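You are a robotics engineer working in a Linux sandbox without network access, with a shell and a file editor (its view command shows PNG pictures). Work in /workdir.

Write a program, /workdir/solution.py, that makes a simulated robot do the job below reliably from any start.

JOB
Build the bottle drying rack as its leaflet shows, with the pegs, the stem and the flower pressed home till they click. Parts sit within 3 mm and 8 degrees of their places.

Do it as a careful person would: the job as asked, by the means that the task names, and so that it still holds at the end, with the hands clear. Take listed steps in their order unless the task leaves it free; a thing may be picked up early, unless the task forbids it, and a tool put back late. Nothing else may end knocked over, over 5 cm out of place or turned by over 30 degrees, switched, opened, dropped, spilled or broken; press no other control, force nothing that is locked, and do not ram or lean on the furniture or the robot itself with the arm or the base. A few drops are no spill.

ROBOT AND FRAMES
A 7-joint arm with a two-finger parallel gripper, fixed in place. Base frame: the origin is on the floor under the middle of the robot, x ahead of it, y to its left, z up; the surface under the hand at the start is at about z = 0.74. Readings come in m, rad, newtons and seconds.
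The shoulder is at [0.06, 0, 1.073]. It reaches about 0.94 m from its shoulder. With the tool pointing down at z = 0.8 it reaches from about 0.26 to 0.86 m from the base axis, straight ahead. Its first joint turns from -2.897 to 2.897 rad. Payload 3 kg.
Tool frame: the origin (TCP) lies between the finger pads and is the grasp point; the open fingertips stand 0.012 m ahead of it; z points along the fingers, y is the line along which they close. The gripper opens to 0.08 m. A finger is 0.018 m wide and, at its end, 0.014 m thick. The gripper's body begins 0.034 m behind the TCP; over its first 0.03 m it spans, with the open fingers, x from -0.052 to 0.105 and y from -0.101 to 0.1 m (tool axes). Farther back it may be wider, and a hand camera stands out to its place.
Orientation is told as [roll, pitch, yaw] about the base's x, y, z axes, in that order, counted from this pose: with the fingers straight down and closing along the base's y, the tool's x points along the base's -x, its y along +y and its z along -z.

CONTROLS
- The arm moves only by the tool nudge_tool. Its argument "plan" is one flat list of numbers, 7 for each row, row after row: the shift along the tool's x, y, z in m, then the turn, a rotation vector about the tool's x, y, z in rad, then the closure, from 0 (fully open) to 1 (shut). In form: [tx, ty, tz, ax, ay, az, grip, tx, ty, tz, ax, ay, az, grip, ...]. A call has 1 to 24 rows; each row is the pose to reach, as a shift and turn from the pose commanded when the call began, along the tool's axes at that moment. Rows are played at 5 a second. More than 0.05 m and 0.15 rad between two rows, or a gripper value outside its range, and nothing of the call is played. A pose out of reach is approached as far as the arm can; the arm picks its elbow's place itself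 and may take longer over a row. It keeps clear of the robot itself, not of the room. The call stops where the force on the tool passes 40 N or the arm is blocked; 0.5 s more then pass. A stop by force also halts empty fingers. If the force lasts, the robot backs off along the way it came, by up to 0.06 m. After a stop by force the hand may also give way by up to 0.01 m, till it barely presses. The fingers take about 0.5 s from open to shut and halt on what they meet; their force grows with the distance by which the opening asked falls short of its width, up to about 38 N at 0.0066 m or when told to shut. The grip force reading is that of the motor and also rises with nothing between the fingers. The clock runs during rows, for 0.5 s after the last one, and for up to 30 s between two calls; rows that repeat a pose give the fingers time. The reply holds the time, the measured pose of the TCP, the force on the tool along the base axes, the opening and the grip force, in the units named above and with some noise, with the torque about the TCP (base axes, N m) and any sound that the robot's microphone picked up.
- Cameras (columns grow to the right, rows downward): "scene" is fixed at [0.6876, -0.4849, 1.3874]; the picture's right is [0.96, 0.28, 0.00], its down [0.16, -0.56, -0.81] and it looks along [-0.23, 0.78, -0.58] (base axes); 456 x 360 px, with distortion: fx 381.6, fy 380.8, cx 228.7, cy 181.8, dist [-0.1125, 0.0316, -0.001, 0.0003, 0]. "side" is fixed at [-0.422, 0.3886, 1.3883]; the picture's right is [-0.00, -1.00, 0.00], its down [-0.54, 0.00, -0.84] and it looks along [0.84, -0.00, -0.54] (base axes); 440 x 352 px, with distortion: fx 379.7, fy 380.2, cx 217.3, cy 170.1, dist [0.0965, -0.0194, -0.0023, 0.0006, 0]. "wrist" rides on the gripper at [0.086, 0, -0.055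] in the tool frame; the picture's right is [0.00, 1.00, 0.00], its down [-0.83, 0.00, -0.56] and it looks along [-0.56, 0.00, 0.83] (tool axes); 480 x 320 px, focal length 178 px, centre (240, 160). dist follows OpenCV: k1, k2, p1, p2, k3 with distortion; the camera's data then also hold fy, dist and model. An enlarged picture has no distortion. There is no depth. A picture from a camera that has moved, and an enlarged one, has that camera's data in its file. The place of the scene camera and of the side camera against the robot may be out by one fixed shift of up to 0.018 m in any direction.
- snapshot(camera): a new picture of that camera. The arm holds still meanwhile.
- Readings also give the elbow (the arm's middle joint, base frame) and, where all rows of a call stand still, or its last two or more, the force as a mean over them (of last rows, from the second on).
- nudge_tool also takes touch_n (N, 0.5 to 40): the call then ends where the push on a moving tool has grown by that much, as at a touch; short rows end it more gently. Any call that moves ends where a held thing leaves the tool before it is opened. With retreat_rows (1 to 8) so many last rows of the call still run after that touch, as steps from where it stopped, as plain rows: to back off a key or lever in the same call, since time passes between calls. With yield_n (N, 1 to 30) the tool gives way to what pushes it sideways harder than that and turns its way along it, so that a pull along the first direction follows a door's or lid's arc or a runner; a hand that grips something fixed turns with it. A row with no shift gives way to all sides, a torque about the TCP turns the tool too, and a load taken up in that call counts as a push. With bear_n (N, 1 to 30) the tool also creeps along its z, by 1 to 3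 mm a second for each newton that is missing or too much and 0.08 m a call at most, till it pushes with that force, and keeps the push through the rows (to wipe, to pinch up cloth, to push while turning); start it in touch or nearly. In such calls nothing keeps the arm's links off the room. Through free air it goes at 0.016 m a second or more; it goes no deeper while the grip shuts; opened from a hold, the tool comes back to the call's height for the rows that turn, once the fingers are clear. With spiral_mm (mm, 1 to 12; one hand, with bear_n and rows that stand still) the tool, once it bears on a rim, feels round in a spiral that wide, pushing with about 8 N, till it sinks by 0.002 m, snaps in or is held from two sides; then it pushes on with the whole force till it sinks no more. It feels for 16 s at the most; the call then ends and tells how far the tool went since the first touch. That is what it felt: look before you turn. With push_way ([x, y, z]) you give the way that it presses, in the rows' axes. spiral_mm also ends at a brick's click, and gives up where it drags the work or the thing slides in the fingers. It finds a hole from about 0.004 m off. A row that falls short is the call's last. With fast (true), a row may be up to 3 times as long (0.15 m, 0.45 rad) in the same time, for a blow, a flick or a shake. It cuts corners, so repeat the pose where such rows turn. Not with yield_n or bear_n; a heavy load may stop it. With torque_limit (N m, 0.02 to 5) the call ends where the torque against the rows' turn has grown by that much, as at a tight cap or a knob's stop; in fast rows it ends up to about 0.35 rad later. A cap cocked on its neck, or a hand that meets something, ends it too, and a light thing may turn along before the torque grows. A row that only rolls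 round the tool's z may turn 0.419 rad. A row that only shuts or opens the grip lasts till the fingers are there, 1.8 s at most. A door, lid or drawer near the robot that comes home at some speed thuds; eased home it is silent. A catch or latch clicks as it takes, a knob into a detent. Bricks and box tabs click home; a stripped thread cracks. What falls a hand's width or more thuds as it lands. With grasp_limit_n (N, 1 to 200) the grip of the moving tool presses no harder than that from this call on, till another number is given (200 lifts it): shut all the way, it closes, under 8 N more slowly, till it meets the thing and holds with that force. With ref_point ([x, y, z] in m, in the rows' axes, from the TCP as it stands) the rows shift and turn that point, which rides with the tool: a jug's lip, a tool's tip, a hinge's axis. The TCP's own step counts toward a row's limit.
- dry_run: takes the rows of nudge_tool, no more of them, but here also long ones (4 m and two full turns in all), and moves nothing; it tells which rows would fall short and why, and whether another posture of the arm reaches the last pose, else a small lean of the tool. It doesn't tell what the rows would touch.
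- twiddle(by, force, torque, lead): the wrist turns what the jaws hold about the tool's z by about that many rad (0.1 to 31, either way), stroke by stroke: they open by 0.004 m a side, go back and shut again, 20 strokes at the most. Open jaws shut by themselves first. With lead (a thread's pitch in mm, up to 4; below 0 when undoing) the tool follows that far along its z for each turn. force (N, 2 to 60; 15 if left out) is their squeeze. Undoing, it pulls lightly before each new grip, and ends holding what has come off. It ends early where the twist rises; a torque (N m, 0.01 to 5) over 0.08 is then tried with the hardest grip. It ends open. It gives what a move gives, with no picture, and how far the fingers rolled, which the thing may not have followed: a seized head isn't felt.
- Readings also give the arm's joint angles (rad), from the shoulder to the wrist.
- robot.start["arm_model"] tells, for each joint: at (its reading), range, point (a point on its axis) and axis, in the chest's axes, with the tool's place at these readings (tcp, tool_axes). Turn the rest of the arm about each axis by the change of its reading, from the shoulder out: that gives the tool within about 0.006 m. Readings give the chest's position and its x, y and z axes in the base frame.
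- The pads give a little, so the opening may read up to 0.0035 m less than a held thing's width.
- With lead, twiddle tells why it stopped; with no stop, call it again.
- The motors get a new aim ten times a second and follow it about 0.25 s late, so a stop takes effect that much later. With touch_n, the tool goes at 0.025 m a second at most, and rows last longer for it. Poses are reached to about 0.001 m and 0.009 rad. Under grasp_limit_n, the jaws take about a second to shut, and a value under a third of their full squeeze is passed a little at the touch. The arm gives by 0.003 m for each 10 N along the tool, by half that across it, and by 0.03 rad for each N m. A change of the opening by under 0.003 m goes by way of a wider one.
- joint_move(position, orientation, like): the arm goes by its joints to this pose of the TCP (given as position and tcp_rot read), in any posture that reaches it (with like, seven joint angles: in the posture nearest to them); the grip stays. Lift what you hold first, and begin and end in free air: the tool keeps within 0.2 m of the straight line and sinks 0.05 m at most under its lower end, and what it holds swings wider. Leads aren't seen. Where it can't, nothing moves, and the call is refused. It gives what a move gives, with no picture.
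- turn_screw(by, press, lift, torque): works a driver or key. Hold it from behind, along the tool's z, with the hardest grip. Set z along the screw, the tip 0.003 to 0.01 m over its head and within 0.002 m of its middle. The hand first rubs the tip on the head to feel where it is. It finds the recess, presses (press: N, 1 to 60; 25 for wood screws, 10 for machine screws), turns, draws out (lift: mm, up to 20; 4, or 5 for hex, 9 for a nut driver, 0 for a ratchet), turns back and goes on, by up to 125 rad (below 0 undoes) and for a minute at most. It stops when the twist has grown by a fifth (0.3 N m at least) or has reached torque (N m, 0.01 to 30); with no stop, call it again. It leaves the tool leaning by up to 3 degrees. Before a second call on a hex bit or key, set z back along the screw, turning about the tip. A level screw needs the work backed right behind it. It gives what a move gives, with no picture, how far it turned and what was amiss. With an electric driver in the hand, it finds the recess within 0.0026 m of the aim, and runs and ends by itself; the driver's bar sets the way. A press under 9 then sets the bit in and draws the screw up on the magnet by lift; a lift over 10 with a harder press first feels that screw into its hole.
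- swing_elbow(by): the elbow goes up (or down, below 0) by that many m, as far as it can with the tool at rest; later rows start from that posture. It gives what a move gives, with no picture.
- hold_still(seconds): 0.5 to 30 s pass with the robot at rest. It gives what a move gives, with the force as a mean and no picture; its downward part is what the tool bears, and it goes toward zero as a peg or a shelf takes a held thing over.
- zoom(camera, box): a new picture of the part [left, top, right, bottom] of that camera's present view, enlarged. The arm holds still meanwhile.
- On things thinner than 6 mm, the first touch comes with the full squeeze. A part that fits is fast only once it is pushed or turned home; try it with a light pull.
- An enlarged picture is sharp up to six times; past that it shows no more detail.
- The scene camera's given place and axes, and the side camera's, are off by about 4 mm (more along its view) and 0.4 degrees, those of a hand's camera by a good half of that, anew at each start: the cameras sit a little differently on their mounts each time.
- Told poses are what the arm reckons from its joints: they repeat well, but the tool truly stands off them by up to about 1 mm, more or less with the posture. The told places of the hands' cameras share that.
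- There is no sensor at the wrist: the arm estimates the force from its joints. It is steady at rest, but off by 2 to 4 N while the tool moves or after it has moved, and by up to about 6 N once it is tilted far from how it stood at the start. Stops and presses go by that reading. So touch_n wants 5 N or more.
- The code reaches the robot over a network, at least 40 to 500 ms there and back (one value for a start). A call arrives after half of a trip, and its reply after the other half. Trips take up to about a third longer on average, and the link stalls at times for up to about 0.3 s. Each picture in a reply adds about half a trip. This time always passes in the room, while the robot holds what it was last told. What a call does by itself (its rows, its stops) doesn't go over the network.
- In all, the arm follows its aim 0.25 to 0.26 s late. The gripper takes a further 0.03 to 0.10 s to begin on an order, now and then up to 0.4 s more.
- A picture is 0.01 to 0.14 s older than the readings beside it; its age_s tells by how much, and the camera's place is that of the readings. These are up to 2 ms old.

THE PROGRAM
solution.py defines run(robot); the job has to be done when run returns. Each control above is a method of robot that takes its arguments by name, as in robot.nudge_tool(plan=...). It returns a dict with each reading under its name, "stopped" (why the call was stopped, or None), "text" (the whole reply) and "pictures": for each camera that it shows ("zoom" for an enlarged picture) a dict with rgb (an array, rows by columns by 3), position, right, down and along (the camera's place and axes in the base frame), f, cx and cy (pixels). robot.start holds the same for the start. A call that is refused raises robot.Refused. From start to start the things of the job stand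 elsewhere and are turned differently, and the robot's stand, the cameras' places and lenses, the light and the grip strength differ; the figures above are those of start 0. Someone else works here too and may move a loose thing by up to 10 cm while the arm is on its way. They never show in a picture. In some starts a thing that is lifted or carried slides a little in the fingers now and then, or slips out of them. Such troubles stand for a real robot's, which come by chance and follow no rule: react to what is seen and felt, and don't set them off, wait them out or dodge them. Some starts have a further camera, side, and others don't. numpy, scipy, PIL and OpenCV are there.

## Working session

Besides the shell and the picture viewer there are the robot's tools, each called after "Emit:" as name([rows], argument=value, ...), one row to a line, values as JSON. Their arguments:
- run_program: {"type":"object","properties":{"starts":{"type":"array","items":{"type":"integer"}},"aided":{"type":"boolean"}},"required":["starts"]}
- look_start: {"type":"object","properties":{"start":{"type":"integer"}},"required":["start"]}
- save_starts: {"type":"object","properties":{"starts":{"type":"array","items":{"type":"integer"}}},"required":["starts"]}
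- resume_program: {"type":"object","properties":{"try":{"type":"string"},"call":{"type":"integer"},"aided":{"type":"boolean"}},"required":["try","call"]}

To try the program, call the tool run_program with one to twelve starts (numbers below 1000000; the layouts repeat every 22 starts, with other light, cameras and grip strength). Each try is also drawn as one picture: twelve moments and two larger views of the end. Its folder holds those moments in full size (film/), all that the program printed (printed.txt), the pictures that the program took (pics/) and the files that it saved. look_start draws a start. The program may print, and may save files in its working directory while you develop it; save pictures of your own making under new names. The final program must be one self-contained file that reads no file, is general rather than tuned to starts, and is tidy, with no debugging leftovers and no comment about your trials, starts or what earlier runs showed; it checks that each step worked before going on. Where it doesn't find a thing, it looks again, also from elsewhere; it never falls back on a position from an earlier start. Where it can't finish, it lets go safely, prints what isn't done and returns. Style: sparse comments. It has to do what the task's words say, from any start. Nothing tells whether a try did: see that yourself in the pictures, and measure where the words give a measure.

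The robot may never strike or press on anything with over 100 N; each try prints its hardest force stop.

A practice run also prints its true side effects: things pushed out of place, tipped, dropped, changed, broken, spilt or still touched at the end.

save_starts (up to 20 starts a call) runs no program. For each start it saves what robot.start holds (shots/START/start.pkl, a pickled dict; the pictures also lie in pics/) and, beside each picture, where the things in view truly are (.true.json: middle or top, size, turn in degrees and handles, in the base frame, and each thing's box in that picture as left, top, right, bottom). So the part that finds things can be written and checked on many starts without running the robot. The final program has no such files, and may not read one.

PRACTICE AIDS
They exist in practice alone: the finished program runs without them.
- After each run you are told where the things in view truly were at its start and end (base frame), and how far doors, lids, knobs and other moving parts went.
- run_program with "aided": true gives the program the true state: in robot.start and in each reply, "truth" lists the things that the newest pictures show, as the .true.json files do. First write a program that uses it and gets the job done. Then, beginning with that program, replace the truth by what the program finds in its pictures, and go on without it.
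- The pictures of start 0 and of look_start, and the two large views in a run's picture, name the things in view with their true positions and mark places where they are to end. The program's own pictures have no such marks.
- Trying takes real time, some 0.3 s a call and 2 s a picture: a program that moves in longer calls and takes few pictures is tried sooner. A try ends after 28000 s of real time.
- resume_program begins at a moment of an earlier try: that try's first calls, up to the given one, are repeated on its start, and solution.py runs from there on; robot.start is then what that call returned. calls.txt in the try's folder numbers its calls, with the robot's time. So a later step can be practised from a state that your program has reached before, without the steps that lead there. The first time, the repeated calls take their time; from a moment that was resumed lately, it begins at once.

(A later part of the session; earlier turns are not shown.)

```bash
cd /workdir && cat src/d_scene.py
```

```text
# ---------------------------------------------------------------- scene

class Seat:
    """A part's place on the base. It enters there at the height of the mouth."""

    def __init__(self, shape, at, foot, mouth, clicks=False):
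        self.shape, self.local, self.depth, self.clicks = shape, shift(np.r_[at, foot]), mouth - foot, clicks
        self.on_stem = mouth > SOCKET_TOP
        self.filled = False

    def offset(self, base, T):
        """A part's pose against the nearest right one."""
        return max((inv(base @ self.local @ turn) @ T for turn in self.shape.symmetries()), key=np.trace)


def rack_seats():
    """In the order of the leaflet."""
    top = 0.209
    return ([Seat(HOOP, at, PLATE, SOCKET_TOP) for at in HOOP_SEATS] + [Seat(POT, POT_SEAT, PLATE, 0.029)]
            + [Seat(shape, at, 0.021, SOCKET_TOP, True)
               for shape, seats in ((SHORT, SHORT_SEATS), (TALL, TALL_SEATS), (STEM, [STEM_SEAT])) for at in seats]
            + [Seat(shape, STEM_SEAT, foot, top, shape is FLOWER)
               for shape, foot in ((WIDE, 0.105), (SLEEVE, 0.131), (NARROW, 0.171), (FLOWER, 0.199))])


def polar(radius, azimuth, height, pitch=0.2):
    return pointing_down(circle(azimuth) * radius + UP * height, azimuth, pitch)


def best_fit(fits):
    return max(fits, key=lambda found: found[1], default=(None, 0))


class Scene:
    """Where the base, the parts and the obstacles are."""

    def __init__(self, arm):
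        self.arm = arm
        self.seats = rack_seats()
        self.base = self.leaflet = self.azimuth = self.free = None
        self.loose, self.shunned, self.first_views, self.doubt = [], [], [], joined([])

    def built(self, base=None):
        base = self.base if base is None else base
        return [Thing(seat.shape, base @ seat.local) for seat in self.seats if seat.filled]

    def points(self, but=(), base=True):
        """The surfaces of all known things."""
        things = self.loose + self.built() + [self.leaflet] + [Thing(BASE, self.base)] * base
        return joined(thing.skin for thing in things if thing and thing not in but)

    def view_from(self, tool, points=None):
        self.arm.unwind()
        self.arm.move(tool)
        return self.arm.look(points)

    def find_base(self, views):
        """Tells whether the views show the base, and takes over its place."""
        places = Volume(views, shift(X * 0.25), (1.2, 1.7)).scan(
            BASE, [raised(spin(a), TABLE) for a in BASE.turns(0.09)], 3)
        base, quality = best_fit(fit(BASE, T, views, [0.005, 0.005, 0.0003, 0.002, 0.002, 0.04], 0.008,
                                     joined(thing.skin for thing in self.built(T))) for _, T in places)
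        if quality > 0.45:
            self.base = base
        return quality > 0.45

    def begin(self):
        self.arm.rise()
        first = heading(self.arm.tool[:3, 3])
        views = []
        for azimuth in [first] + sorted(np.arange(-2, 3) * 0.6, key=lambda a: abs(a - first / 2)):
            views.append(self.view_from(polar(0.5, azimuth, HIGH)))
            if len(views) > 1 and self.find_base(views):
                break
        else:
            raise Setback('the base is not to be seen')
        self.azimuth = heading(self.base[:3, 3])
        self.first_views = views = self.sweep()
        self.find_base(views)
        self.calibrate(views)
        self.take_stock(views)

    def sweep(self, offset=0.):
        self.arm.rise()
        azimuth = self.azimuth + offset
        arcs = ([polar(0.5 + offset / 3, azimuth + a, HIGH) for a in np.linspace(-0.77, 0.77, 5)]
                + [polar(0.72 + offset / 5, azimuth + a, HIGH - 0.02) for a in np.linspace(0.58, -0.58, 4)])
        return [self.view_from(tool) for tool in arcs]

    def calibrate(self, views):
        """Circles over the base to learn how the camera sits on the hand."""
        centre, azimuth = self.base[:3, 3] * [1, 1, 0], heading(self.base[:3, 3])
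        sockets = apply(self.base, BASE.inside[:, :3])
        self.arm.move(pointing_down(centre + UP * 1.1, azimuth - TURN / 4))
        postures = [(0.95, yaw, 0) for yaw in np.arange(-1, 3) * TURN / 4] + [(0.99, 0, 0.5), (0.99, 0, -0.2)]
        close = [self.view_from(pointing_down(centre + UP * z, azimuth + yaw, pitch), sockets)
                 for z, yaw, pitch in postures]
        self.base = calibrate(self.arm.camera, self.base, close + views[5:])
        if min(fit(BASE, self.base, [view], [0.0005] * 6, 0.002)[1] for view in close) < 0.45:
            self.arm.camera.mount = np.eye(4)
            raise Setback('the pictures of the base do not agree')
        for view in views:
            view.paint()

    def survey(self):
        views = self.sweep()
        self.find_base(views)
        self.take_stock(views, [view.since(first) for view, first in zip(views, self.first_views)])

    def circle_round(self, centre, points=None):
        """Three views of a place, from high enough to pass over everything."""
        self.arm.rise()
        yaws = heading(centre) + np.array([-1., 0, 1])
        reach = np.clip(norm(centre[:2]) - 0.6, 0.08, 0.2)
        return [self.view_from(pointing_down(centre * [1, 1, 0] - circle(yaw) * reach + UP * 1.08, yaw, 0.2), points)
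                for yaw in yaws]

    def take_stock(self, views, changes=()):
        """Finds the parts afresh, and looks from elsewhere if some are missing."""
        volume = Volume(views, spin(self.azimuth) @ shift(X * 0.56), (0.85, 1.5))
        places = volume.scan(LEAFLET, [raised(spin(a), TABLE) for a in np.arange(-0.9, 0.9, 0.06)], 2)
        T, quality = best_fit(fit(LEAFLET, T, views, [0.02, 0.02, 0.001, 0.002, 0.02, 0.06], 0.02) for _, T in places)
        if quality > 0.3:
            self.leaflet = Thing(LEAFLET, T)
        self.map_table(volume)
        former, self.loose = self.loose, []
        self.seek(volume, changes, former)
        if any(self.missing(seat.shape) for seat in self.seats):
            views = self.sweep(rng.choice([-1, 1]) * rng.uniform(0.1, 0.25))
            self.seek(Volume(views, volume.centre, volume.size, volume.allowed), (), former)

    def seek(self, volume, changes, former):
        """A part that seems to stand in a new place may have fallen, so it gets a closer look."""
        spots = {}
        for shape in dict.fromkeys(seat.shape for seat in self.seats if self.missing(seat.shape)):
            spots[shape] = []
            for thing in self.find_standing(shape, volume):
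                if not changes or any(norm(thing.middle - old.middle) < 0.008 and lean(old.pose) < 0.2 for old in former):
                    self.loose.append(thing)
                else:
                    spots[shape].append(thing.middle)
        for shape in spots:
            if self.missing(shape):
                self.find_fallen(shape, spots[shape], volume, changes)

    def missing(self, shape):
        return (sum(seat.shape is shape and not seat.filled for seat in self.seats)
                - sum(thing.shape is shape for thing in self.loose))

    def map_table(self, volume):
        """Parts are sought on the table; what borders it, except in front, may be a wall."""
        table = volume.table()
        outline = apply(inv(volume.plane(0)) @ self.base, corners(box((-0.18, 0.18), (-0.12, 0.12), (0, 0))))
        cv2.fillConvexPoly(table, cv2.convexHull(np.int32(outline[:, :2])), 1)
        volume.allowed = cv2.dilate(table, disc(4))
        lattice = np.zeros_like(table)
        lattice[::5, ::5] = 1
        bare = volume.places(table & lattice)
        beyond = volume.places(cv2.dilate(table, disc(45)) & (1 - table) & lattice)
        back = max(circle(np.arange(0, TURN, 0.02)), key=lambda way: np.quantile(bare @ way, 0.005))
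        beyond = beyond[beyond @ back > np.quantile(bare @ back, 0.005) + 0.03]
        if self.leaflet:
            x, y, _ = apply(inv(self.leaflet.pose), beyond).T
            beyond = beyond[(x < -0.03) | (abs(y) > 0.24)]
        self.doubt = joined(beyond + UP * z for z in (0.81, 0.84, 0.87))
        beside = apply(shift(self.base[:3, 3]) @ spin(heading(-back)), grid((-0.05, -0.45, 0), (0.15, 0.45, 0), 0.015))
        merit = np.minimum(volume.clearance(beside), 0.12) - 2 * (norm(beside[:, :2], axis=1) - 0.58) ** 2
        self.free = beside[merit.argmax()]

    def find_standing(self, shape, volume):
        wanted, found = self.missing(shape), []
        taken = self.built() + [thing for thing in self.loose if thing.shape is shape]
        for score, T in volume.scan(shape, [raised(spin(a), TABLE + 0.003) for a in shape.turns(0.2)], wanted + 8):
            vacant = all(norm(thing.middle - apply(T, shape.middle)) > 0.02 for thing in taken)
            if score > 0.25 and vacant and len(found) < wanted + 3:
                starts = [T @ spin(a) for a in shape.turns(0.4)] if shape is FLOWER else [T]
                T, quality = best_fit(fit(shape, start, volume.views, [0.004, 0.004, 0.003, 0.06, 0.06, 0.2], 0.005)
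                                      for start in starts)
                found.append((score * quality, Thing(shape, T)))
        found.sort(key=lambda pair: -pair[0])
        return [thing for merit, thing in found[:wanted] if merit > 0.22]

    def unexplained(self, views):
        sockets = apply(self.base, BASE.skin[BASE.skin[:, 2] > PLATE])
        known = np.r_[self.points([self.leaflet], base=False), sockets]
        return [view.without(known) for view in views]

    def find_fallen(self, shape, spots, whole, changes):
        """Seeks the part in any attitude where the known things leave its colour unexplained."""
        plain, fresh = (Volume(self.unexplained(views), whole.centre, whole.size, whole.allowed)
                        for views in (whole.views, changes))
        places = plain.scan(shape, shape.attitudes((0.1, 0.8, TURN / 4, TURN / 2), np.arange(0, TURN, 0.26), [0.008]), 8)
        spots = spots + (fresh.blobs(shape.colour, 3) if changes else []) + [apply(T, shape.middle) for _, T in places]
        visited, doubtful = [], []
        for spot in spots:
            if self.missing(shape) and len(visited) < 5 and all(norm((spot - other)[:2]) > 0.04 for other in visited):
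                visited.append(spot)
                T, quality = self.examine(shape, spot, changes)
                note('examined', shape.name, spot, round(quality, 2), T is not None and (T[:3, 3], round(np.degrees(lean(T)))))
                if quality > 0.62:
                    self.loose.append(Thing(shape, T))
                elif quality > 0.47:
                    doubtful.append((T, quality))
        if doubtful and self.missing(shape):
            self.loose.append(Thing(shape, best_fit(doubtful)[0]))

    def examine(self, shape, spot, changes):
        around = spot + circle(np.arange(8) * TURN / 8) * (0.035 + 0.6 * shape.height)
        views = self.unexplained(self.circle_round(spot, around))
        supports = 0.002, 0.02, max(0.032, spot[2] - TABLE - 0.015)
        volumes = [Volume(each, shift(spot), [0.08 + shape.height] * 2)
                   for each in [views, views + self.unexplained(changes)][:1 + bool(changes)]]
        places = [shift(spot - shape.middle)]
        for ways in np.split(np.arange(40) * TURN / 40, 4):
            attitudes = shape.attitudes((0.1, 0.4, 0.75, 1.1, 1.35, TURN / 4, 1.8, 2.5, TURN / 2), ways, supports)
            places += [T for volume in volumes for _, T in volume.scan(shape, attitudes, 2)]

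        def settle(starts):
            spread = np.array([0.003, 0.003, 0.003, 0.06, 0.06, 0.06])
            rough = [fit(shape, T, views, 3 * spread, 0.01, pivot=shift(apply(T, shape.middle))) for T in starts]
            return best_fit(locate(shape, T, views, spread, pivot=shift(apply(T, shape.middle)))
                            for T, _ in sorted(rough, key=lambda found: -found[1])[:3])

        first = settle(places)
        end_for_end = [first[0] @ raised(spin(TURN / 2, X), z) for z in np.linspace(0.3, 1.7, 15) * shape.height]
        return best_fit([first, settle(end_for_end)])

    def check(self, view, centre):
        """Makes sure that the loose parts around the centre are still where they were."""
        for thing in self.loose:
            if norm(thing.middle[:2] - centre[:2]) < 0.25 and presence(thing, view, self.points([thing])) < 0.3:
                raise Setback(f'the {thing.shape.name} has been moved')
```

```bash
cd /workdir && cat src/e_plan.py
```

```text
# ---------------------------------------------------------------- planning

# Where each part can be taken: point, yaw of the tool, line that the pads touch, width, slack at each finger, cost.
HOLDS = {
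    HOOP: [((0, 0, 0.073), TURN / 4, Y, 0.008, 0.009, 0), ((0, 0, 0.052), 0, UP, 0.074, 0.003, 0.8),
           ((0, 0.033, 0.05), 0, UP, 0.008, 0.007, 0.9), ((0, -0.033, 0.05), 0, UP, 0.008, 0.007, 0.9)],
    POT: [((0, 0, z), 0, UP, 0.054, 0.012, cost) for z, cost in ((0.066, 0), (0.075, 0.1), (0.081, 0.25), (0.005, 1))],
    SHORT: [((0, 0, 0.065), 0, UP, 0.0124, 0.009, 0), ((0, 0, 0.048), 0, UP, 0.0124, 0.007, 0.15)],
    TALL: [((0, 0, 0.11), 0, UP, 0.0124, 0.009, 0), ((0, 0, 0.085), 0, UP, 0.0124, 0.007, 0.15)],
    STEM: [((0, 0, 0.174), 0, UP, 0.0116, 0.009, 0), ((0, 0, 0.148), 0, UP, 0.0116, 0.007, 0.15),
           ((0, 0, 0.11), 0, UP, 0.0116, 0.007, 0.2)],
    WIDE: [((0, 0, 0.029), 0, UP, 0.025, 0.006, 0), ((0, 0, 0), 0, UP, 0.025, 0.006, 1),
           ((0.031, 0.031, 0.036), TURN / 8, UP, 0.007, 0.009, 2)],
    SLEEVE: [((0, 0, 0.034), 0, UP, 0.021, 0.008, 0), ((0, 0, 0.026), 0, UP, 0.021, 0.008, 0.15)],
    NARROW: [((0, 0, 0.029), 0, UP, 0.025, 0.005, 0), ((0, 0, 0), 0, UP, 0.025, 0.005, 1)],
    FLOWER: [((0, 0, 0.016), side * TURN / 4, Y, 0.04, 0.009, 0) for side in (1, -1)]
    + [((0, 0, 0.001), yaw, UP, 0.0246, 0.008, 1) for yaw in np.arange(3) * TURN / 15]}
APPROACH = 0.034


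class Grasp:
    """The tool's pose in a part's frame. A lying part is taken with the pads' corners, by the tool standing off."""

    def __init__(self, shape, hold, pitch, standoff):
        point, yaw, self.along, self.width, slack, cost = hold
        self.point = np.array(point)
        self.local = pointing_down(self.point + circle(yaw) * np.sign(pitch) * standoff, yaw, pitch)
        self.opening, self.loosened = min(self.width + 2 * slack, WIDEST), min(self.width + 0.01, WIDEST)
        own = apply(inv(self.local), shape.skin)
        self.fits = (box_distance(hand_boxes(self.opening), own).min() > 0.001
                     and box_distance(hand_boxes(self.width + 0.006), own).min() > -0.0005)
        self.cost = cost + 0.6 * min(abs(pitch), 0.8) ** 2 + 0.1 * abs(pitch) + 30 * standoff

    def contact(self, T):
        """The frame in which the part at this pose is touched: x along the line of contact, y across the pads."""
        across = np.cross(self.local[:3, 1], self.along)
        return T @ pose(np.c_[self.along, self.local[:3, 1], -across], self.point)

    def clamped(self, T, middle):
        """The part's pose in the tool frame once the pads have centred and squared it."""
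        point, along = apply(T, self.point), T[:3, :3] @ self.along
        square = rot(np.cross(along, unit(along * [1, 0, 1])))
        return pose(square, [point[0], middle, point[2]]) @ shift(-point) @ T


@functools.cache
def grasps(shape):
    tilts = ([(pitch, 0) for pitch in (0.15, 0.3, 0.38, 0.46, 0.56, 0.68, *np.arange(1.9, 3.2, 0.2))]
             + list(itertools.product((0.8, 0.95, 1.1, 1.25, 1.57), (0, 0.007, 0.01, 0.0125))))
    options = [Grasp(shape, hold, sign * pitch, standoff) for hold in HOLDS[shape]
               for sign, (pitch, standoff) in [(1, (0, 0)), *itertools.product((1, -1), tilts)]]
    return sorted((grasp for grasp in options if grasp.fits), key=lambda grasp: grasp.cost)


def lowest(tool, boxes):
    return apply(tool, joined(map(corners, boxes)))[:, 2].min()


def room(tool, opening, points):
    """The gaps around the fingers, and around the rest of the hand and the wrist."""
    boxes, rods = hand_boxes(opening), links(tool)
    q = apply(inv(tool), points)
    q = q[(abs(q - [0.03, 0, -0.06]) < [0.12, 0.14, 0.13]).all(1)]
    bottom = min(min(rod.a[2], rod.b[2]) - rod.radius for rod in rods)
    high = points[points[:, 2] > bottom - 0.04]
    floor = min(bottom, lowest(tool, boxes[6:])) - TABLE - 0.004
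    return (box_distance(boxes[:6], q).min(initial=1),
            min(box_distance(boxes[6:], q).min(initial=floor), *[rod.distance(high).min(initial=1) for rod in rods]))


class Site:
    """The surroundings of a place where the hand has to work while it sees a target."""

    def __init__(self, scene, target, but=(), floor=TABLE):
        self.target, self.floor, self.shunned = target, floor, scene.shunned
        self.points = near(scene.points(but), target[0], 0.4)
        self.doubt = near(scene.doubt, target[0], 0.3)
        self.screens = near(scene.points(but, base=False), target[0], 0.16)

    def cost(self, tool, opening, lift):
        tilt, yaw = posture(tool)
        if abs(yaw) > 2.65 or norm(tilt) > 1.3 or lowest(tool, hand_boxes(opening)[:6]) < self.floor:
            return np.inf
        reach, fold = max(norm(stretch(T)) for T in (tool, raised(tool, 0.12))), norm(stretch(tool)[:2])
        if reach > FARTHEST or fold < NEAREST:
            return np.inf
        gaps = [room(T, opening, self.points) for T in [tool, backed(tool, APPROACH)][:1 + (norm(tilt) > 0.35)]]
        gap = (np.array(gaps) * [2.5, 1]).min()
        if gap < 0.001:
            return np.inf
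        eye = (raised(tool, lift) @ MOUNT)[:3, 3]
        blind = np.mean([Rod(eye, point, 0.004).distance(self.screens).min(initial=1) < 0 for point in self.target])
        walls = (box_distance(hand_boxes(opening), apply(inv(tool), self.doubt)) < 0.018).sum()
        tried = sum(np.exp(-norm((tool - T)[:3] * [1.5, 1.5, 1.5, 25]) ** 2) for T in self.shunned)
        return (np.exp(-gap / 0.008) + 0.3 * blind + 0.5 * walls / (walls + 5) + 0.001 * walls + tried
                + 0.1 * ramp(abs(yaw), 2.2, 2.65) + 0.2 * ramp(max(reach - FARTHEST, NEAREST - fold), -0.03, 0)
                + 0.5 * ramp(norm(tilt), 0.7, 1.3) + 0.01 * abs(yaw + TURN / 8))


def cheapest(options):
    return min(options, key=lambda option: option[0])


def picking(thing, site, grasp):
    """The best of the part's equal turns to take it in, as (cost, pose)."""
    turns = thing.shape.symmetries()
    if thing.shape is SLEEVE:
        turns += [raised(spin(TURN / 2, X), SLEEVE.height) @ turn for turn in turns]
    return cheapest((site.cost(T @ grasp.local, grasp.opening, APPROACH), T) for T in thing.pose @ np.array(turns))


def fall(seat, held):
    """How far above its seat a part has to be let go, so that the stem stays clear of the hand."""
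    axis = np.linspace(-UP * 0.05, UP * (seat.depth - 0.004), 40)
    for height in np.arange(0, seat.depth - 0.012, 0.002) if seat.on_stem else []:
        if box_distance(hand_boxes(0.03)[6:], apply(held, axis - UP * height)).min() > 0.009:
            return height
    return max(seat.depth - 0.012, 0) * seat.on_stem


def placing(scene, seat, held, opening):
    """The best turn to put a part in its seat in, as (cost, pose in the base's frame)."""
    home = scene.base @ seat.local
    site = Site(scene, apply(home, circle(np.arange(6) * TURN / 6) * 0.008 + UP * seat.depth))
    if seat.on_stem:
        site.points, site.screens = (points[norm(points[:, :2] - home[:2, 3], axis=1) > 0.011]
                                     for points in (site.points, site.screens))
    height = fall(seat, held)
    return cheapest((site.cost(raised(home @ turn, height) @ inv(held), opening, seat.depth + 0.012 - height),
                     seat.local @ turn) for turn in seat.shape.symmetries())


def laying(scene, held, opening):
    """The best way to set a part down on the free place, as upright as it gets, as (cost, tool pose)."""
    site, boxes, options = Site(scene, scene.free[None]), hand_boxes(opening), []
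    for yaw, pitch in itertools.product(np.arange(4) * TURN / 4 + heading(scene.free), np.arange(-0.8, 1.3, 0.1)):
        tool = pointing_down(scene.free, yaw, pitch)
        tool = raised(tool, TABLE - apply(tool, held.skin)[:, 2].min())
        drop = TABLE - min(lowest(tool, boxes[6:]) - 0.014, lowest(tool, boxes[:6]) - 0.001, TABLE)
        cost = site.cost(raised(tool, drop), opening, 0) if drop < 0.035 else np.inf
        options.append((cost + 3 * lean(tool @ held.pose) + 25 * drop, raised(tool, drop)))
    return cheapest(options)


def pick_site(scene, thing):
    target = apply(thing.pose, np.outer([0.5, 0.2, 0.9], UP * thing.shape.height))
    return Site(scene, target, [thing], max(thing.skin[:, 2].min() - 0.001, TABLE))


def choose(scene, seat, things, later):
    """The part and the grasp that suit the seat best, as (thing, its pose, grasp); later(grasp) adds its cost."""
    later = functools.cache(later)
    best, choice = np.inf, None
    sites = [pick_site(scene, thing) for thing in things]
    for grasp in grasps(seat.shape):
        if grasp.cost >= best:
            break
        for thing, site in zip(things, sites):
            cost, T = picking(thing, site, grasp)
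            if cost + grasp.cost < best:
                cost += grasp.cost + later(grasp)
                if cost < best:
                    best, choice = cost, (thing, T, grasp)
    return choice


def headroom(scene, start, goal, opening, held):
    """The least height at which the hand and its load get from over the start to over the goal."""
    points = np.r_[scene.points(), scene.doubt]
    height = max(start[2, 3], goal[2, 3])

    def blocked(tool, around):
        if held:
            skin, load = held.shape.skin, tool @ held.pose
            gap = box_distance([[skin.min(0) - UP * 0.012, skin.max(0)]], apply(inv(load), around)).min(initial=1)
            if min(gap, apply(load, skin)[:, 2].min() - TABLE - 0.015) < 0.016:
                return True
        return min(room(tool, opening, around)) < 0.016 or norm(stretch(tool)) < NEAREST

    for tool in [start] + line(start, goal, 0.02):
        around = near(points, tool[:3, 3], 0.4)
        while height < HIGH + 0.1 and blocked(raised(tool, height - tool[2, 3]), around):
            height += 0.008
    return height
```

```bash
cd /workdir && cat src/f_task.py
```

```text
# ---------------------------------------------------------------- task

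ATTEMPTS = 10


def askew(offset, shape):
    """Whether a part's pose against its seat is too far off."""
    turn = abs(heading(offset[:3, 0])) * bool(shape.fold)
    return norm(offset[:3, 3]) > 0.004 or lean(offset) > 0.055 or turn > 0.1


class Builder:
    """`held` is the part in the fingers, with its pose in the tool frame."""

    def __init__(self, robot):
        self.arm = Arm(robot)
        self.scene = Scene(self.arm)
        self.held = self.grasp = self.origin = None
        self.pads, self.offered = 0., False

    def travel(self, goal):
        """Goes over everything to the goal."""
        arm = self.arm
        arm.unwind()
        height = headroom(self.scene, arm.aim, goal, max(arm.width, arm.opening), self.held)
        arm.move(*[raised(T, height - T[2, 3]) for T in (arm.aim, goal)], goal)

    def pick(self, seat):
        """Fallen parts go first, since they may lie in the way. One that lies badly is turned over."""
        scene, shape = self.scene, seat.shape
        things = [thing for thing in scene.loose if thing.shape is shape]

        def fitting(grasp):
            return placing(scene, seat, inv(grasp.local), grasp.loosened)[0]

        def turning(grasp):
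            return laying(scene, Thing(shape, inv(grasp.local)), grasp.opening)[0]

        direct = (choose(scene, seat, [thing for thing in things if lean(thing.pose) > 0.5], fitting)
                  or choose(scene, seat, things, fitting))
        choice = direct or choose(scene, seat, things, turning)
        if not choice:
            raise Setback(f'no {shape.name} is within reach')
        self.take(*choice)
        self.arm.lift(0.03, 0.01)
        if not direct:
            self.lay(laying(scene, self.held, self.grasp.opening)[1])
            raise Setback(f'the {shape.name} had to be laid down another way')

    def take(self, thing, T, grasp):
        arm, scene, shape = self.arm, self.scene, thing.shape
        thing.pose = T
        blockers = near(scene.points([thing]), thing.middle, 0.2)

        def tool_at(distance):
            return backed(thing.pose @ grasp.local @ shift(-Y * self.pads), distance)

        def see(views):
            spread = [0.002, 0.002, 0.0015, 0.03, 0.03, 0.06 * bool(shape.fold)]
            found, quality = locate(shape, thing.pose, views, spread, blockers, thing.pose)
            if quality < 0.45 or norm(apply(found, grasp.point) - apply(T, grasp.point)) > 0.02:
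                raise Setback(f'the {shape.name} is not where it was')
            thing.pose = found

        arm.opening = grasp.opening
        self.travel(raised(tool_at(APPROACH), 0.06))
        first = arm.look()
        scene.check(first, thing.middle)
        see([first])
        arm.move(tool_at(APPROACH + 0.002), step=0.02)
        second = arm.look(thing.skin)
        see([second])
        see([first, second])
        arm.move(tool_at(APPROACH))
        scene.shunned.append(tool_at(0))
        left = arm.feel(arm.aim[:3, 2] * APPROACH, 10, 0.004)
        low = lowest(tool_at(0), hand_boxes(grasp.opening)) < thing.skin[:, 2].min() + 0.003
        if left > 0.005 * low:
            raise Setback(f'the hand met something at the {shape.name}')
        if low and not left and lean(thing.pose) > 0.5:
            arm.feel(-UP * 0.006, 6, 0.001)
        arm.grip(0)
        if abs(arm.width + 0.001 - grasp.width) > 0.0035:
            raise Setback(f'the grasp missed the {shape.name}')
        scene.shunned.pop()
        scene.loose.remove(thing)
        self.held = Thing(shape, grasp.clamped(inv(arm.tool) @ thing.pose, self.pads))
        self.grasp, self.origin = grasp, thing.pose

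    def see_held(self, view, blockers=()):
        held, tool = self.held, self.arm.tool
        T, quality = locate(held.shape, tool @ held.pose, [view], [0.001, 0.0007, 0.001, 0.025, 0.025, 0.005],
                            blockers, self.grasp.contact(tool @ held.pose), free=[1, 0, 1, 1, 1, 0])
        if quality < 0.4:
            raise Setback(f'the {held.shape.name} is not in the hand as it should be')
        held.pose = inv(tool) @ T
        self.pads += 0.3 * (np.clip(apply(held.pose, self.grasp.point)[1], -0.002, 0.002) - self.pads)

    def blockers(self, at):
        load = [apply(self.arm.tool, self.held.skin)] if self.held else []
        return joined([near(self.scene.points(base=False), at, 0.3), *load])

    def see_base(self, view, at, reach):
        scene = self.scene
        spread = np.array([0.6, 0.6, 0.1, 0.4, 0.4, 3]) * reach
        base, quality = fit(BASE, scene.base, [view], spread, reach, self.blockers(at), shift(at))
        if 0 < quality < 0.4:
            raise Setback('the base is not where it was')
        scene.base = base

    def see_stem(self, view, top):
        scene = self.scene
        stem = next(thing for thing in scene.built() if thing.shape is STEM)
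        blockers = self.blockers(top)
        blockers = blockers[STEM.distance(apply(inv(stem.pose), blockers)) > 0.002]
        T, quality = fit(STEM, stem.pose, [view], np.array([0.001, 0.001, 0.0004, 0.002, 0.002, 0]), 0.002,
                         blockers, shift(top))
        if quality > 0.45:
            scene.base = shift(apply(T @ inv(stem.pose), top) - top) @ scene.base

    def install(self, seat):
        arm, scene, held = self.arm, self.scene, self.held
        cost, local = placing(scene, seat, held.pose, self.grasp.loosened)
        if cost == np.inf:
            raise Setback(f'the {seat.shape.name} cannot be put in as it is held')

        def tool_at(height):
            return raised(scene.base @ local, height) @ inv(held.pose)

        def mouth():
            return apply(scene.base @ local, UP * seat.depth)

        self.travel(tool_at(seat.depth + 0.04))
        self.offered = True
        view = arm.look()
        self.see_base(view, mouth(), 0.004)
        self.see_held(view)
        if seat.on_stem:
            self.see_stem(view, mouth())
        gap, play = (0.022, 0.001) if seat.on_stem else (0.012, 0.002)
        arm.clicked = False
        for aside in play * np.array([0, 0, 1, -1, 2, -2]):
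            if not arm.approach(tool_at(seat.depth + gap)):
                around = mouth() - UP * 0.02 * seat.on_stem + circle(np.arange(8) * TURN / 8) * 0.045
                view = arm.look(np.r_[apply(arm.tool, held.skin), around])
                if seat.on_stem:
                    self.see_stem(view, mouth())
                else:
                    self.see_base(view, mouth(), 0.002)
                self.see_held(view, near(scene.points(base=False), mouth(), 0.15))
                arm.approach(shift(unit(arm.aim[:3, 0] * [1, 1, 0]) * aside) @ tool_at(seat.depth + 0.004))
            if self.push_home(seat, (scene.base @ local)[2, 3]):
                return self.release(seat)
            arm.lift(gap, 0.006)
        raise Setback(f'the {seat.shape.name} does not go in')

    def push_home(self, seat, level):
        """Tells whether the part went in; level is the height of its foot when it is home."""
        arm, held = self.arm, self.held

        def height():
            return (arm.tool @ held.pose)[2, 3] - level

        if not arm.clicked:
            arm.feel(-UP * (height() + 0.006 if seat.clicks else min(height() + 0.002, 0.019)), 8)
        note('entered', round(height(), 4), 'of', round(seat.depth, 4), arm.clicked, arm.reading['ft_force'])
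        entered = height() < seat.depth - 0.004
        if not seat.clicks:
            way = height() - fall(seat, held.pose)
            if entered and way > 0.001:
                arm.feel(-UP * (way + 0.001), 10, 0.004 if seat.on_stem else 0.002)
            return entered
        above_rim = height() - seat.depth
        if not entered and not arm.clicked:
            arm.spiral(18, 0.004)
            note('spiral', round(height(), 4), arm.clicked)
        for force in (18, 25, 30):
            if not arm.clicked and height() < above_rim + seat.depth - 0.002 + entered:
                arm.feel(-UP * (max(height(), 0) + force / 2500), force)
                note('pressed', round(height(), 4), arm.clicked, arm.reading['ft_force'])
        if not arm.clicked and not entered:
            held.pose = inv(arm.tool) @ raised(arm.tool @ held.pose, -above_rim)
        return arm.clicked

    def release(self, seat):
        arm = self.arm
        if arm.push > 6:
            arm.lift((arm.push - 3) / 3000)
        if seat.shape is HOOP and self.grasp.along is Y:
            self.wedge(seat)
        elif seat.shape is HOOP:
            foot = self.scene.base @ seat.local
            arm.move(foot @ spin(-0.04, Y) @ inv(foot) @ arm.aim)
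        self.let_go()

    def wedge(self, seat):
        """A hoop tips in its sockets unless it is twisted against their walls, which the loosened fingers do softly."""
        arm, home = self.arm, self.scene.base @ seat.local
        upright, self.held = arm.aim, None
        for _ in range(5):
            arm.grip(self.grasp.width + 0.002)
            arm.play(line(arm.aim, home @ spin(0.165) @ inv(home) @ upright))
            arm.opening = self.grasp.loosened
            arm.play(line(arm.aim, upright) + [upright])
            T = self.inspect(seat, [arm.look(apply(home, HOOP.skin))])
            if T is None or lean(inv(home) @ T) < 0.036:
                return
            upright = shift(-home[:3, 0] * 0.0004 * np.sign(T[:3, 2] @ home[:3, 0])) @ upright
            arm.move(upright)

    def stand_up(self, seat, T):
        """A leaning hoop leaves no room for a finger at its top, so the fingers slide onto it from its outer leg."""
        arm, home = self.arm, self.scene.base @ seat.local
        self.grasp = grasps(HOOP)[0]
        cost, local = placing(self.scene, seat, inv(self.grasp.local), self.grasp.loosened)
        if cost == np.inf:
            raise Setback('the hoop cannot be reached in its seat')
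        top = self.scene.base @ local @ self.grasp.local
        off = apply(inv(home) @ T, UP * 0.052)[0]
        aside = off - np.clip(off, -0.0027, 0.0027)
        before, beside, around = (shift(home[:3, :3] @ [x, y, -0.013]) @ top
                                  for x, y in ((aside, -0.051), (aside, -0.041), (0, -0.038)))
        arm.opening = 0.014
        self.travel(before)
        arm.move(beside, around, top, step=0.004)
        self.wedge(seat)
        self.let_go()

    def let_go(self):
        arm, self.held = self.arm, None
        if arm.opening < self.grasp.loosened:
            arm.grip(self.grasp.loosened)
        clear = backed(arm.aim, 0.025)
        arm.move(clear, raised(clear, 0.025), step=0.015)

    def inspect(self, seat, views, least=0.35):
        """The pose of the part in its seat, or None if it is not there."""
        scene, home = self.scene, self.scene.base @ seat.local
        others = [thing for thing in scene.built() if norm(thing.pose - home) > 1e-6]
        blockers = joined(thing.skin for thing in others + scene.loose + [Thing(BASE, scene.base)])
        spread = [0.001, 0.001, 0.0015, 0.05, 0.05, 0.05 * bool(seat.shape.fold)]
        T, quality = locate(seat.shape, home, views, spread, near(blockers, home[:3, 3], 0.2), home)
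        note('inspected', seat.shape.name, round(quality, 2), six(seat.offset(scene.base, T)))
        return T if quality > least and norm(seat.offset(scene.base, T)[:3, 3]) < 0.007 else None

    def straighten(self, seat, T):
        """Grips a part that stands in its seat and sets it right."""
        scene, thing = self.scene, Thing(seat.shape, T)
        if seat.shape is HOOP and seat.offset(scene.base, T)[2, 3] < 0.003:
            return self.stand_up(seat, T)
        scene.loose.append(thing)
        choice = choose(scene, seat, [thing], lambda grasp: 0)
        if not choice:
            raise Setback(f'the {seat.shape.name} cannot be reached in its seat')
        self.take(*choice)
        T = self.arm.tool @ self.held.pose
        home = T @ inv(seat.offset(scene.base, T))
        self.arm.move(raised(home, max(T[2, 3] - home[2, 3], 0)) @ inv(self.held.pose))
        self.arm.clicked = False
        if not self.push_home(seat, home[2, 3]):
            raise Setback(f'the {seat.shape.name} does not go in')
        self.release(seat)

    def confirm(self, seat):
        """A part that does not click is looked at once the fingers have left it."""
        for _ in range(4 * (not seat.clicks)):
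            T = self.inspect(seat, [self.arm.look(apply(self.scene.base @ seat.local, seat.shape.skin))])
            if T is None:
                raise Setback(f'the {seat.shape.name} is not in its seat')
            if not askew(seat.offset(self.scene.base, T), seat.shape):
                return
            self.straighten(seat, T)
        if not seat.clicks:
            raise Setback(f'the {seat.shape.name} does not stay straight')

    def lay(self, tool):
        self.travel(raised(tool, 0.035))
        self.arm.feel(-UP * 0.037, 8)
        self.arm.grip(self.grasp.opening)
        self.let_go()

    def put_back(self):
        self.lay(self.origin @ inv(self.held.pose))

    def back_off(self):
        arm = self.arm
        if self.held and arm.width < self.grasp.width / 2:
            self.held = None
        if not self.held:
            arm.grip(max(arm.opening, arm.width + 0.01))
            arm.move(backed(arm.aim, 0.02), step=0.01)

    def regroup(self, seat, attempt):
        """Finds out afresh how things stand; returns the pose of the part if it is in its seat."""
        scene = self.scene
        self.back_off()
        if self.held and attempt % 3 == 0:
            self.put_back()
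        home = Thing(seat.shape, scene.base @ seat.local)
        if self.held:
            scene.find_base(scene.circle_round(home.middle))
            return None
        if self.offered:
            seated = self.inspect(seat, scene.circle_round(home.middle, home.surroundings), 0.5)
            if seated is not None:
                return seated
        scene.survey()

    def fill(self, seat):
        self.offered = seat.filled
        seat.filled = False
        for attempt in range(self.offered, ATTEMPTS):
            try:
                seated = self.regroup(seat, attempt) if attempt else None
                if seated is not None:
                    self.straighten(seat, seated)
                else:
                    if not self.held:
                        self.pick(seat)
                    self.install(seat)
                self.confirm(seat)
                seat.filled = True
                return
            except Setback as setback:
                print(f'{seat.shape.name}: {setback}')
        raise Setback(f'the {seat.shape.name} could not be fitted')

    def review(self):
        """The hoops and the pot stand loose, and may have shifted since they were put in."""
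        scene = self.scene
        loose = [seat for seat in scene.seats if not seat.clicks and not seat.on_stem]
        points = joined(apply(scene.base @ seat.local, seat.shape.skin) for seat in loose)
        for _ in range(3):
            views = scene.circle_round(points.mean(0), points)
            scene.base = locate(BASE, scene.base, views, [0.001, 0.001, 0.0003, 0.002, 0.002, 0.01],
                                scene.points(base=False))[0]
            poses = [(seat, self.inspect(seat, views)) for seat in loose]
            amiss = [seat for seat, T in poses if T is None or askew(seat.offset(scene.base, T), seat.shape)]
            if not amiss:
                return
            for seat in amiss:
                self.fill(seat)

    def build(self):
        for attempt in range(4):
            try:
                self.scene.begin()
                break
            except Setback as setback:
                print(setback)
        else:
            raise Setback('the table could not be surveyed')
        for seat in self.scene.seats:
            self.fill(seat)
        self.review()

    def withdraw(self):
        for step in (self.back_off, lambda: self.held and self.put_back(), self.arm.rise):
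            try:
                step()
            except Setback as setback:
                print(setback)


def run(robot):
    builder = Builder(robot)
    try:
        builder.build()
        print('The rack is built.')
    except Setback as setback:
        left = [seat.shape.name for seat in builder.scene.seats if not seat.filled]
        print(f'Stopped: {setback}. Not fitted: {", ".join(left) or "nothing, but the last check is not done"}.')
        builder.withdraw()
```

```bash
cd /workdir && cat src/z_dev.py; cat t_ex2.py; cat t_ex.py; cat x_plans.py; cat dv.py; ls runs runs/025* | head -80
```

```text
# ---- development logging (not part of the final program)
import pickle, time, os, traceback
np.set_printoptions(precision=4, suppress=True, linewidth=200)
_run, _fit, _choose, _headroom = run, fit, choose, headroom
LOG, FITS, SPENT, STATES = [], [], {}, {}
RESUME, ONLY, BASECALL, HOOK = None, None, 0, None
SHAPES = {s.name: s for s in (HOOP, POT, SHORT, TALL, STEM, WIDE, SLEEVE, NARROW, FLOWER)}
DETAIL = open('detail.txt', 'w')


def six(T):
    return np.r_[T[:3, 3] * 1e3, np.degrees(rotvec(T[:3, :3]))].round(1)


def N():
    return BASECALL + len(LOG) - 1


def say(*words):
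    print('#%d' % N(), *words, file=DETAIL, flush=True)


def note(*words):
    say('  ', *words)


_print = print
MAXSET, MAXT, NSET = 4, 800, [0]


class Enough(BaseException):
    pass


def print(*words, **k):
    if 'file' not in k:
        _print('#%d' % N(), *words, file=DETAIL, flush=True)
        words = ('#%d' % N(), *words)
    _print(*words, **k)


_Setback_init = Setback.__init__


def _counted(self, *a):
    _Setback_init(self, *a)
    NSET[0] += 1
    if NSET[0] > MAXSET:
        raise Enough(*a)


Setback.__init__ = _counted


class Spy:
    def __init__(self, robot):
        self.robot, self.start, self.Refused = robot, robot.start, robot.Refused
        LOG.append(('start', {}, robot.start))

    def __getattr__(self, name):
        def call(**k):
            t0 = time.time()
            r = getattr(self.robot, name)(**k)
            SPENT[name] = SPENT.get(name, 0) + time.time() - t0
            LOG.append((name, k, r))
            if r.get('t', 0) > MAXT:
                raise Enough('time')
            if r.get('stopped') or r.get('heard'):
                say('     t=%s' % r.get('t'), name, (r.get('stopped') or '').replace('the force on the tool changed by as much as was asked', 'touch')[:90], '| heard', r.get('heard'), r.get('position'), r.get('ft_force'), r.get('grip_width'))
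            return r
        return call


def overlay(view, shape, T, T0, text):
    z = 2
    im = cv2.resize(np.uint8(view.rgb[..., ::-1] * (.75 + .25 * view.clear[..., None])), None, fx=z, fy=z, interpolation=cv2.INTER_CUBIC)
    P = shape.outline(apply(inv(T), view.frame[:3, 3]))[0]
    for u in view.project(apply(T, P))[0]:
        if abs(u).max() < 3000:
            cv2.circle(im, tuple(np.round((u + .5) * z - .5).astype(int).tolist()), 1, (255, 0, 0), -1)
    cv2.putText(im, text, (5, 40), 0, .7, (0, 0, 255), 2)
    return im


def fit(shape, T, views, spread, reach, blockers=(), pivot=None):
    T2, q = _fit(shape, T, views, spread, reach, blockers, pivot)
    if len(views) < 5:
        at = T[:3, 3] if pivot is None or shape not in (BASE, STEM) else pivot[:3, 3]
        D = T2 @ inv(T); R = views[-1].tool[:3, :3]
        n = len(FITS); FITS.append(0)
        say('     fit%03d %s q %.2f reach %.3f d(tool) %s mm rot %s deg z %.4f' % (n, shape.name, q, reach, np.round(R.T @ (apply(D, at) - at) * 1e3, 1), np.round(np.degrees(R.T @ rotvec(D[:3, :3])), 1), T2[2, 3]))
        os.makedirs('fits', exist_ok=True)
        cv2.imwrite('fits/%03d.jpg' % n, overlay(views[-1], shape, T2, T, '%03d %s %.2f' % (n, shape.name, q)), [1, 75])
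    return T2, q


def choose(scene, seat, things, later):
    t0 = time.time()
    choice = _choose(scene, seat, things, later)
    if choice:
        thing, T, grasp = choice
        tool = T @ grasp.local
        say(seat.shape.name, 'at', T[:3, 3], 'lean %.0f' % np.degrees(lean(T)), 'wrist %.2f tilt %.2f stretch %.3f room %s grasp %s %.2f later %.2f' % (posture(tool)[1], norm(posture(tool)[0]), norm(stretch(tool)), np.round(room(tool, grasp.opening, scene.points([thing])), 4), grasp.point, grasp.cost, later(grasp)), '%.1fs' % (time.time() - t0))
    return choice


def state(b):
    s, c = b.scene, b.arm.camera
    return copy.deepcopy(dict(cam=(c.f, c.size, c.mount, c.grey), base=s.base, leaflet=s.leaflet and s.leaflet.pose, doubt=s.doubt, azimuth=s.azimuth, free=s.free,
        loose=[(t.shape.name, t.pose) for t in s.loose], filled=[x.filled for x in s.seats], pads=b.pads, opening=b.arm.opening, aim=b.arm.aim,
        held=b.held and (b.held.shape.name, b.held.pose, b.grasp.local, b.origin)))


def restore(b, S):
    s, c = b.scene, b.arm.camera
    c.f, c.size, c.mount, c.grey = S['cam']
    s.base, s.doubt, b.pads, b.arm.opening, b.arm.aim = S['base'], S['doubt'], S['pads'], S['opening'], S['aim']
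    s.azimuth, s.free = S.get('azimuth', heading(s.base[:3, 3])), S.get('free')
    s.leaflet = None if S['leaflet'] is None else Thing(LEAFLET, S['leaflet'])
    s.loose = [Thing(SHAPES[n], T) for n, T in S['loose']]
    for x, f in zip(s.seats, S['filled']):
        x.filled = f
    if S['held']:
        n, T, local, b.origin = S['held']
        b.held = Thing(SHAPES[n], T)
        b.grasp = min(grasps(SHAPES[n]), key=lambda g: norm(g.local - local))


def marking(name):
    inner = getattr(Builder, name)

    def outer(self, *a):
        STATES[N()] = (name, state(self))
        say('STATE', name, getattr(a[0], 'shape', LEAFLET).name if a else '')
        pickle.dump(STATES, open('states.pkl', 'wb'))
        if HOOK:
            HOOK(self, name, *a)
        return inner(self, *a)
    setattr(Builder, name, outer)


for _name in ('pick', 'install', 'regroup', 'review'):
    marking(_name)


DROPS, SEAT, PLANS, _travel = {}, [None], None, Builder.travel


def travel(self, goal):
    if not (self.held and SEAT[0] in DROPS):
        return _travel(self, goal)
    arm, f = self.arm, DROPS.pop(SEAT[0])
    arm.unwind()
    height = headroom(self.scene, arm.aim, goal, arm.width, self.held)
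    a, b = [raised(T, height - T[2, 3]) for T in (arm.aim, goal)]
    arm.move(a)
    path = line(a, b)
    k = int(f * (len(path) - 1))
    if k > 3:
        arm.play(path[:k - 3])
    rows = (path + [b] * 4)[max(k - 3, 0):k + 4]
    plan = np.reshape(arm.plan(rows), (-1, 7))
    plan[-5:, 6] = 1 - min(arm.width + 0.008, 0.08) / 0.08
    arm.reading = arm.call('nudge_tool', plan=plan.ravel().tolist())
    arm.aim = arm.tool
    arm.grip(0)
    print('DROPPED', self.held.shape.name, path[k][:3, 3], 'width', arm.width)
    raise Setback('test drop')


Builder.travel = travel


def run(robot):
    global BASECALL, RESUME, ONLY
    if PLANS:
        import zlib
        ONLY, drops = PLANS(zlib.crc32(robot.start['pictures']['wrist']['rgb'].tobytes()), robot.start)
        DROPS.update(drops)
        say('PLAN', ONLY, DROPS)
    if isinstance(RESUME, list):
        def when(r):
            return next(float(l.split()[1]) for l in open(f'/workdir/runs/{r[0]}/calls.txt') if l.startswith(f'{r[1]} '))
        RESUME = min(RESUME, key=lambda r: abs(when(r) - robot.start['t']))
    t0 = time.time()
    try:
        spy = Spy(robot)
        if RESUME:
            BASECALL = RESUME[1]
            name, S = pickle.load(open(f'/workdir/runs/{RESUME[0]}/states.pkl', 'rb'))[RESUME[1]]
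            spy.start = dict(robot.start, pictures={'wrist': dict(f=1, rgb=np.zeros((2, 2, 3)))})
            b = Builder(spy)
            restore(b, S)
        else:
            b = Builder(spy)
        if not RESUME:
            b.scene.begin()
        else:
            L = pickle.load(open(f'/workdir/runs/{RESUME[0]}/log.pkl', 'rb'))
            z = next(i for i, x in enumerate(L) if x[0] == 'zoom')
            for i in [i for i in range(z) if L[i][0] == 'snapshot'][-9:]:
                r = L[i - 1][2]
                T = pose(Rotation.from_euler('xyz', r['tcp_rot']).as_matrix() @ DOWN, r['position'])
                b.scene.first_views.append(View(b.arm.camera, L[i][2]['pictures']['wrist'], T, r['grip_width']))
        if RESUME and name == 'regroup':
            b.regroup(next(x for i, x in enumerate(b.scene.seats) if not x.filled and not (ONLY and i not in ONLY)), 1)
        for i, seat in enumerate(list(b.scene.seats)):
            if not seat.filled and not (ONLY and i not in ONLY):
                SEAT[0] = i
                try:
                    b.fill(seat)
                except Setback as e:
                    print('GIVEN UP', e)
                    if not PLANS or seat.shape is STEM:
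                        raise
                    b.withdraw()
                    b.scene.seats.remove(seat)
        if not ONLY or 17 in ONLY:
            b.review()
        print('built')
    except Enough as e:
        print('ENOUGH', e)
    except Exception:
        print(traceback.format_exc()[-600:])
    finally:
        print('calls', len(LOG), 'real %.0f s' % (time.time() - t0), 'sim', [r['t'] for n, k, r in LOG if 't' in r][-1], {k: round(v) for k, v in SPENT.items()})
        pickle.dump(LOG, open('log.pkl', 'wb'))
from t_ex import *
for run,spot in (('025_start34',[0.5283,-0.1589,0.748]),('025_start32',[0.5954,-0.2106,0.76]),('025_start35',[0.3958,0.3284,0.772])):
    sc,shape,changes,close=setup(run); sc.circle_round=lambda *a:close; t0=time.time()
    T,q=sc.examine(shape,np.array(spot),changes); print('q %.2f'%q,apply(T,shape.middle).round(3),T[:3,2].round(2),time.time()-t0)
from t_chg import *
import core
def setup(run,k=0):
    L=load(run); S=pickle.load(open(f'runs/{run}/states.pkl','rb')); n=sorted(x for x,v in S.items() if v[0]=='regroup')[k]; st=S[n][1]; sc,cam=scene_of(st)
    z=next(i for i,x in enumerate(L) if x[0]=='zoom'); a=[i for i in range(z) if L[i][0]=='snapshot'][-9:]; b=[i for i in range(n,len(L)) if L[i][0]=='snapshot'][:9]
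    c=[i for i in range(b[-1],len(L)) if L[i][0]=='zoom'][:3]; V=logviews(L,cam,a+b+c)
    return sc,SH[st['held'][0]],[V[j].since(V[i]) for i,j in zip(a,b)],[V[i] for i in c]
if __name__=='__main__':
  for run,spot in (('025_start34',[0.5283,-0.1589,0.748]),('025_start32',[0.5954,-0.2106,0.76])):
    sc,shape,changes,close=setup(run); spot=np.array(spot); views=sc.unexplained(close)
    att=shape.attitudes((0.1, 0.4, 0.75, 1.1, 1.35, TURN / 4, 1.9, 2.5, TURN / 2), 0.16, (.002,.02,.032)); size=[0.08+shape.height]*2
    bright=[copy.copy(v) for v in views]
    for v in bright:
        g=np.log(cv2.GaussianBlur(v.rgb[...,1],(0,0),1)+8); r=int(v.project(spot)[1]*.035); v.colours=v.colours*ramp(cv2.morphologyEx(g,cv2.MORPH_TOPHAT,np.ones((2*r+1,)*2)),.15,.4)[...,None]
    for nm,vs in (('close',views),('chg',sc.unexplained(changes)),('bright',bright)):
        t0=time.time(); pl=Volume(vs,shift(spot),size).scan(shape,att,4); t1=time.time()-t0
        for s,T0 in pl:
            T,q=locate(shape,T0,views,[0.003,0.003,0.003,0.06,0.06,0.06],pivot=shift(apply(T0,shape.middle)))
            print(nm,'%.1fs %.2f'%(t1,s),apply(T0,shape.middle).round(3),T0[:3,2].round(2),'q %.2f'%q,apply(T,shape.middle).round(3),T[:3,2].round(2))
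def LAYOUT(start):
    L=pickle.load(open('/workdir/keys.pkl','rb')); c=[t for t in start['truth'] if 'base' in t['name']][0]['centre'][:2]
    return min(L,key=lambda s:norm(np.array(L[s])-c))
import pickle,glob,numpy as np,cv2
from mont import mont
np.set_printoptions(precision=4,suppress=True,linewidth=200)
def survey(s):
    return pickle.load(open(sorted(glob.glob(f'runs/01[3-5]_start{s}/survey.pkl'))[-1],'rb'))
import core
from core import *
def sviews(s,cam):
    S=survey(s); return {k:[View(cam,p,T,w) for t,p,T,w in S['log'] if t==k] for k in('near','far','spin','tilt')},S['truth']
def draw(view,items,z=2):
    im=cv2.resize(np.uint8(view.rgb[...,::-1]*(.75+.25*view.clear[...,None])),None,fx=z,fy=z,interpolation=cv2.INTER_CUBIC)
    for shape,T in items:
        P=shape.outline(apply(inv(T),view.frame[:3,3]))[0]
        for u in view.project(apply(T,P))[0]:
            if abs(u).max()<3000: cv2.circle(im,tuple(np.round((u+.5)*z-.5).astype(int).tolist()),1,(255,0,0),-1)
    return im
NAMES={'plate hoop':HOOP,'wide branch ring':WIDE,'narrow branch ring':NARROW,'spacer sleeve':SLEEVE,'spoon pot':POT,'short bottle peg':SHORT,'tall bottle peg':TALL,'drying rack base':BASE}
def cviews(s):
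    cam=Camera(); cam.mount,cam.grey,B=pickle.load(open('calib.pkl','rb'))[s]
    V,truth=sviews(s,cam); return V['near']+V['far'],B,truth
def cmap(v):
    im=v.colours@np.array([[200,80,255],[0,200,0],[0,220,255],[255,255,255]],np.float32)+v.bare[...,None]*np.array([90,40,0])
    return np.uint8(np.clip(im,0,255))
def TT(r): return pose(Rotation.from_euler('xyz',r['tcp_rot']).as_matrix()@DOWN,r['position'])
def load(run): return pickle.load(open(f'runs/{run}/log.pkl','rb'))
def logviews(L,cam,only=None):
    out={}; last=L[0][2]
    for i,(n,k,r) in enumerate(L):
        if 'position' in r: last=r
        if n in('snapshot','zoom') and k['camera']=='wrist' and (only is None or i in only):
            out[i]=View(cam,list(r['pictures'].values())[0],TT(last),last['grip_width'])
    return out
def tbase(L):
    b=[t for t in L[0][2]['truth'] if 'base' in t['name']][0]; return shift(np.r_[b['centre'][:2],.74])@spin(np.radians(b['yaw']))
def six(T): return np.r_[T[:3,3]*1e3,rotvec(T[:3,:3])*1e3].round(1)
runs:
003_start1
004_start1
005_start1
007_start1
008_start1
009_start1
010_start1
011_start1
012_start1
013_start0
014_start1
014_start10
014_start11
014_start2
014_start3
014_start4
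014_start5
014_start6
014_start7
014_start8
014_start9
015_start1
016_start1
016_start2
016_start4
016_start7
017_start4
017_start7
018_start4
019_start4
020_start22
020_start23
020_start25
020_start26
020_start27
020_start28
020_start30
020_start31
021_start23
022_start23
023_start26
024_start23
025_start32
025_start33
025_start34
025_start35

runs/025_start32:
calls.txt
detail.txt
film
film.png
fits
log.pkl
pics
printed.txt
solution.py
states.pkl

runs/025_start33:
calls.txt
detail.txt
film
film.png
fits
log.pkl
pics
printed.txt
solution.py
states.pkl

runs/025_start34:
calls.txt
detail.txt
film
film.png
fits
log.pkl
pics
```

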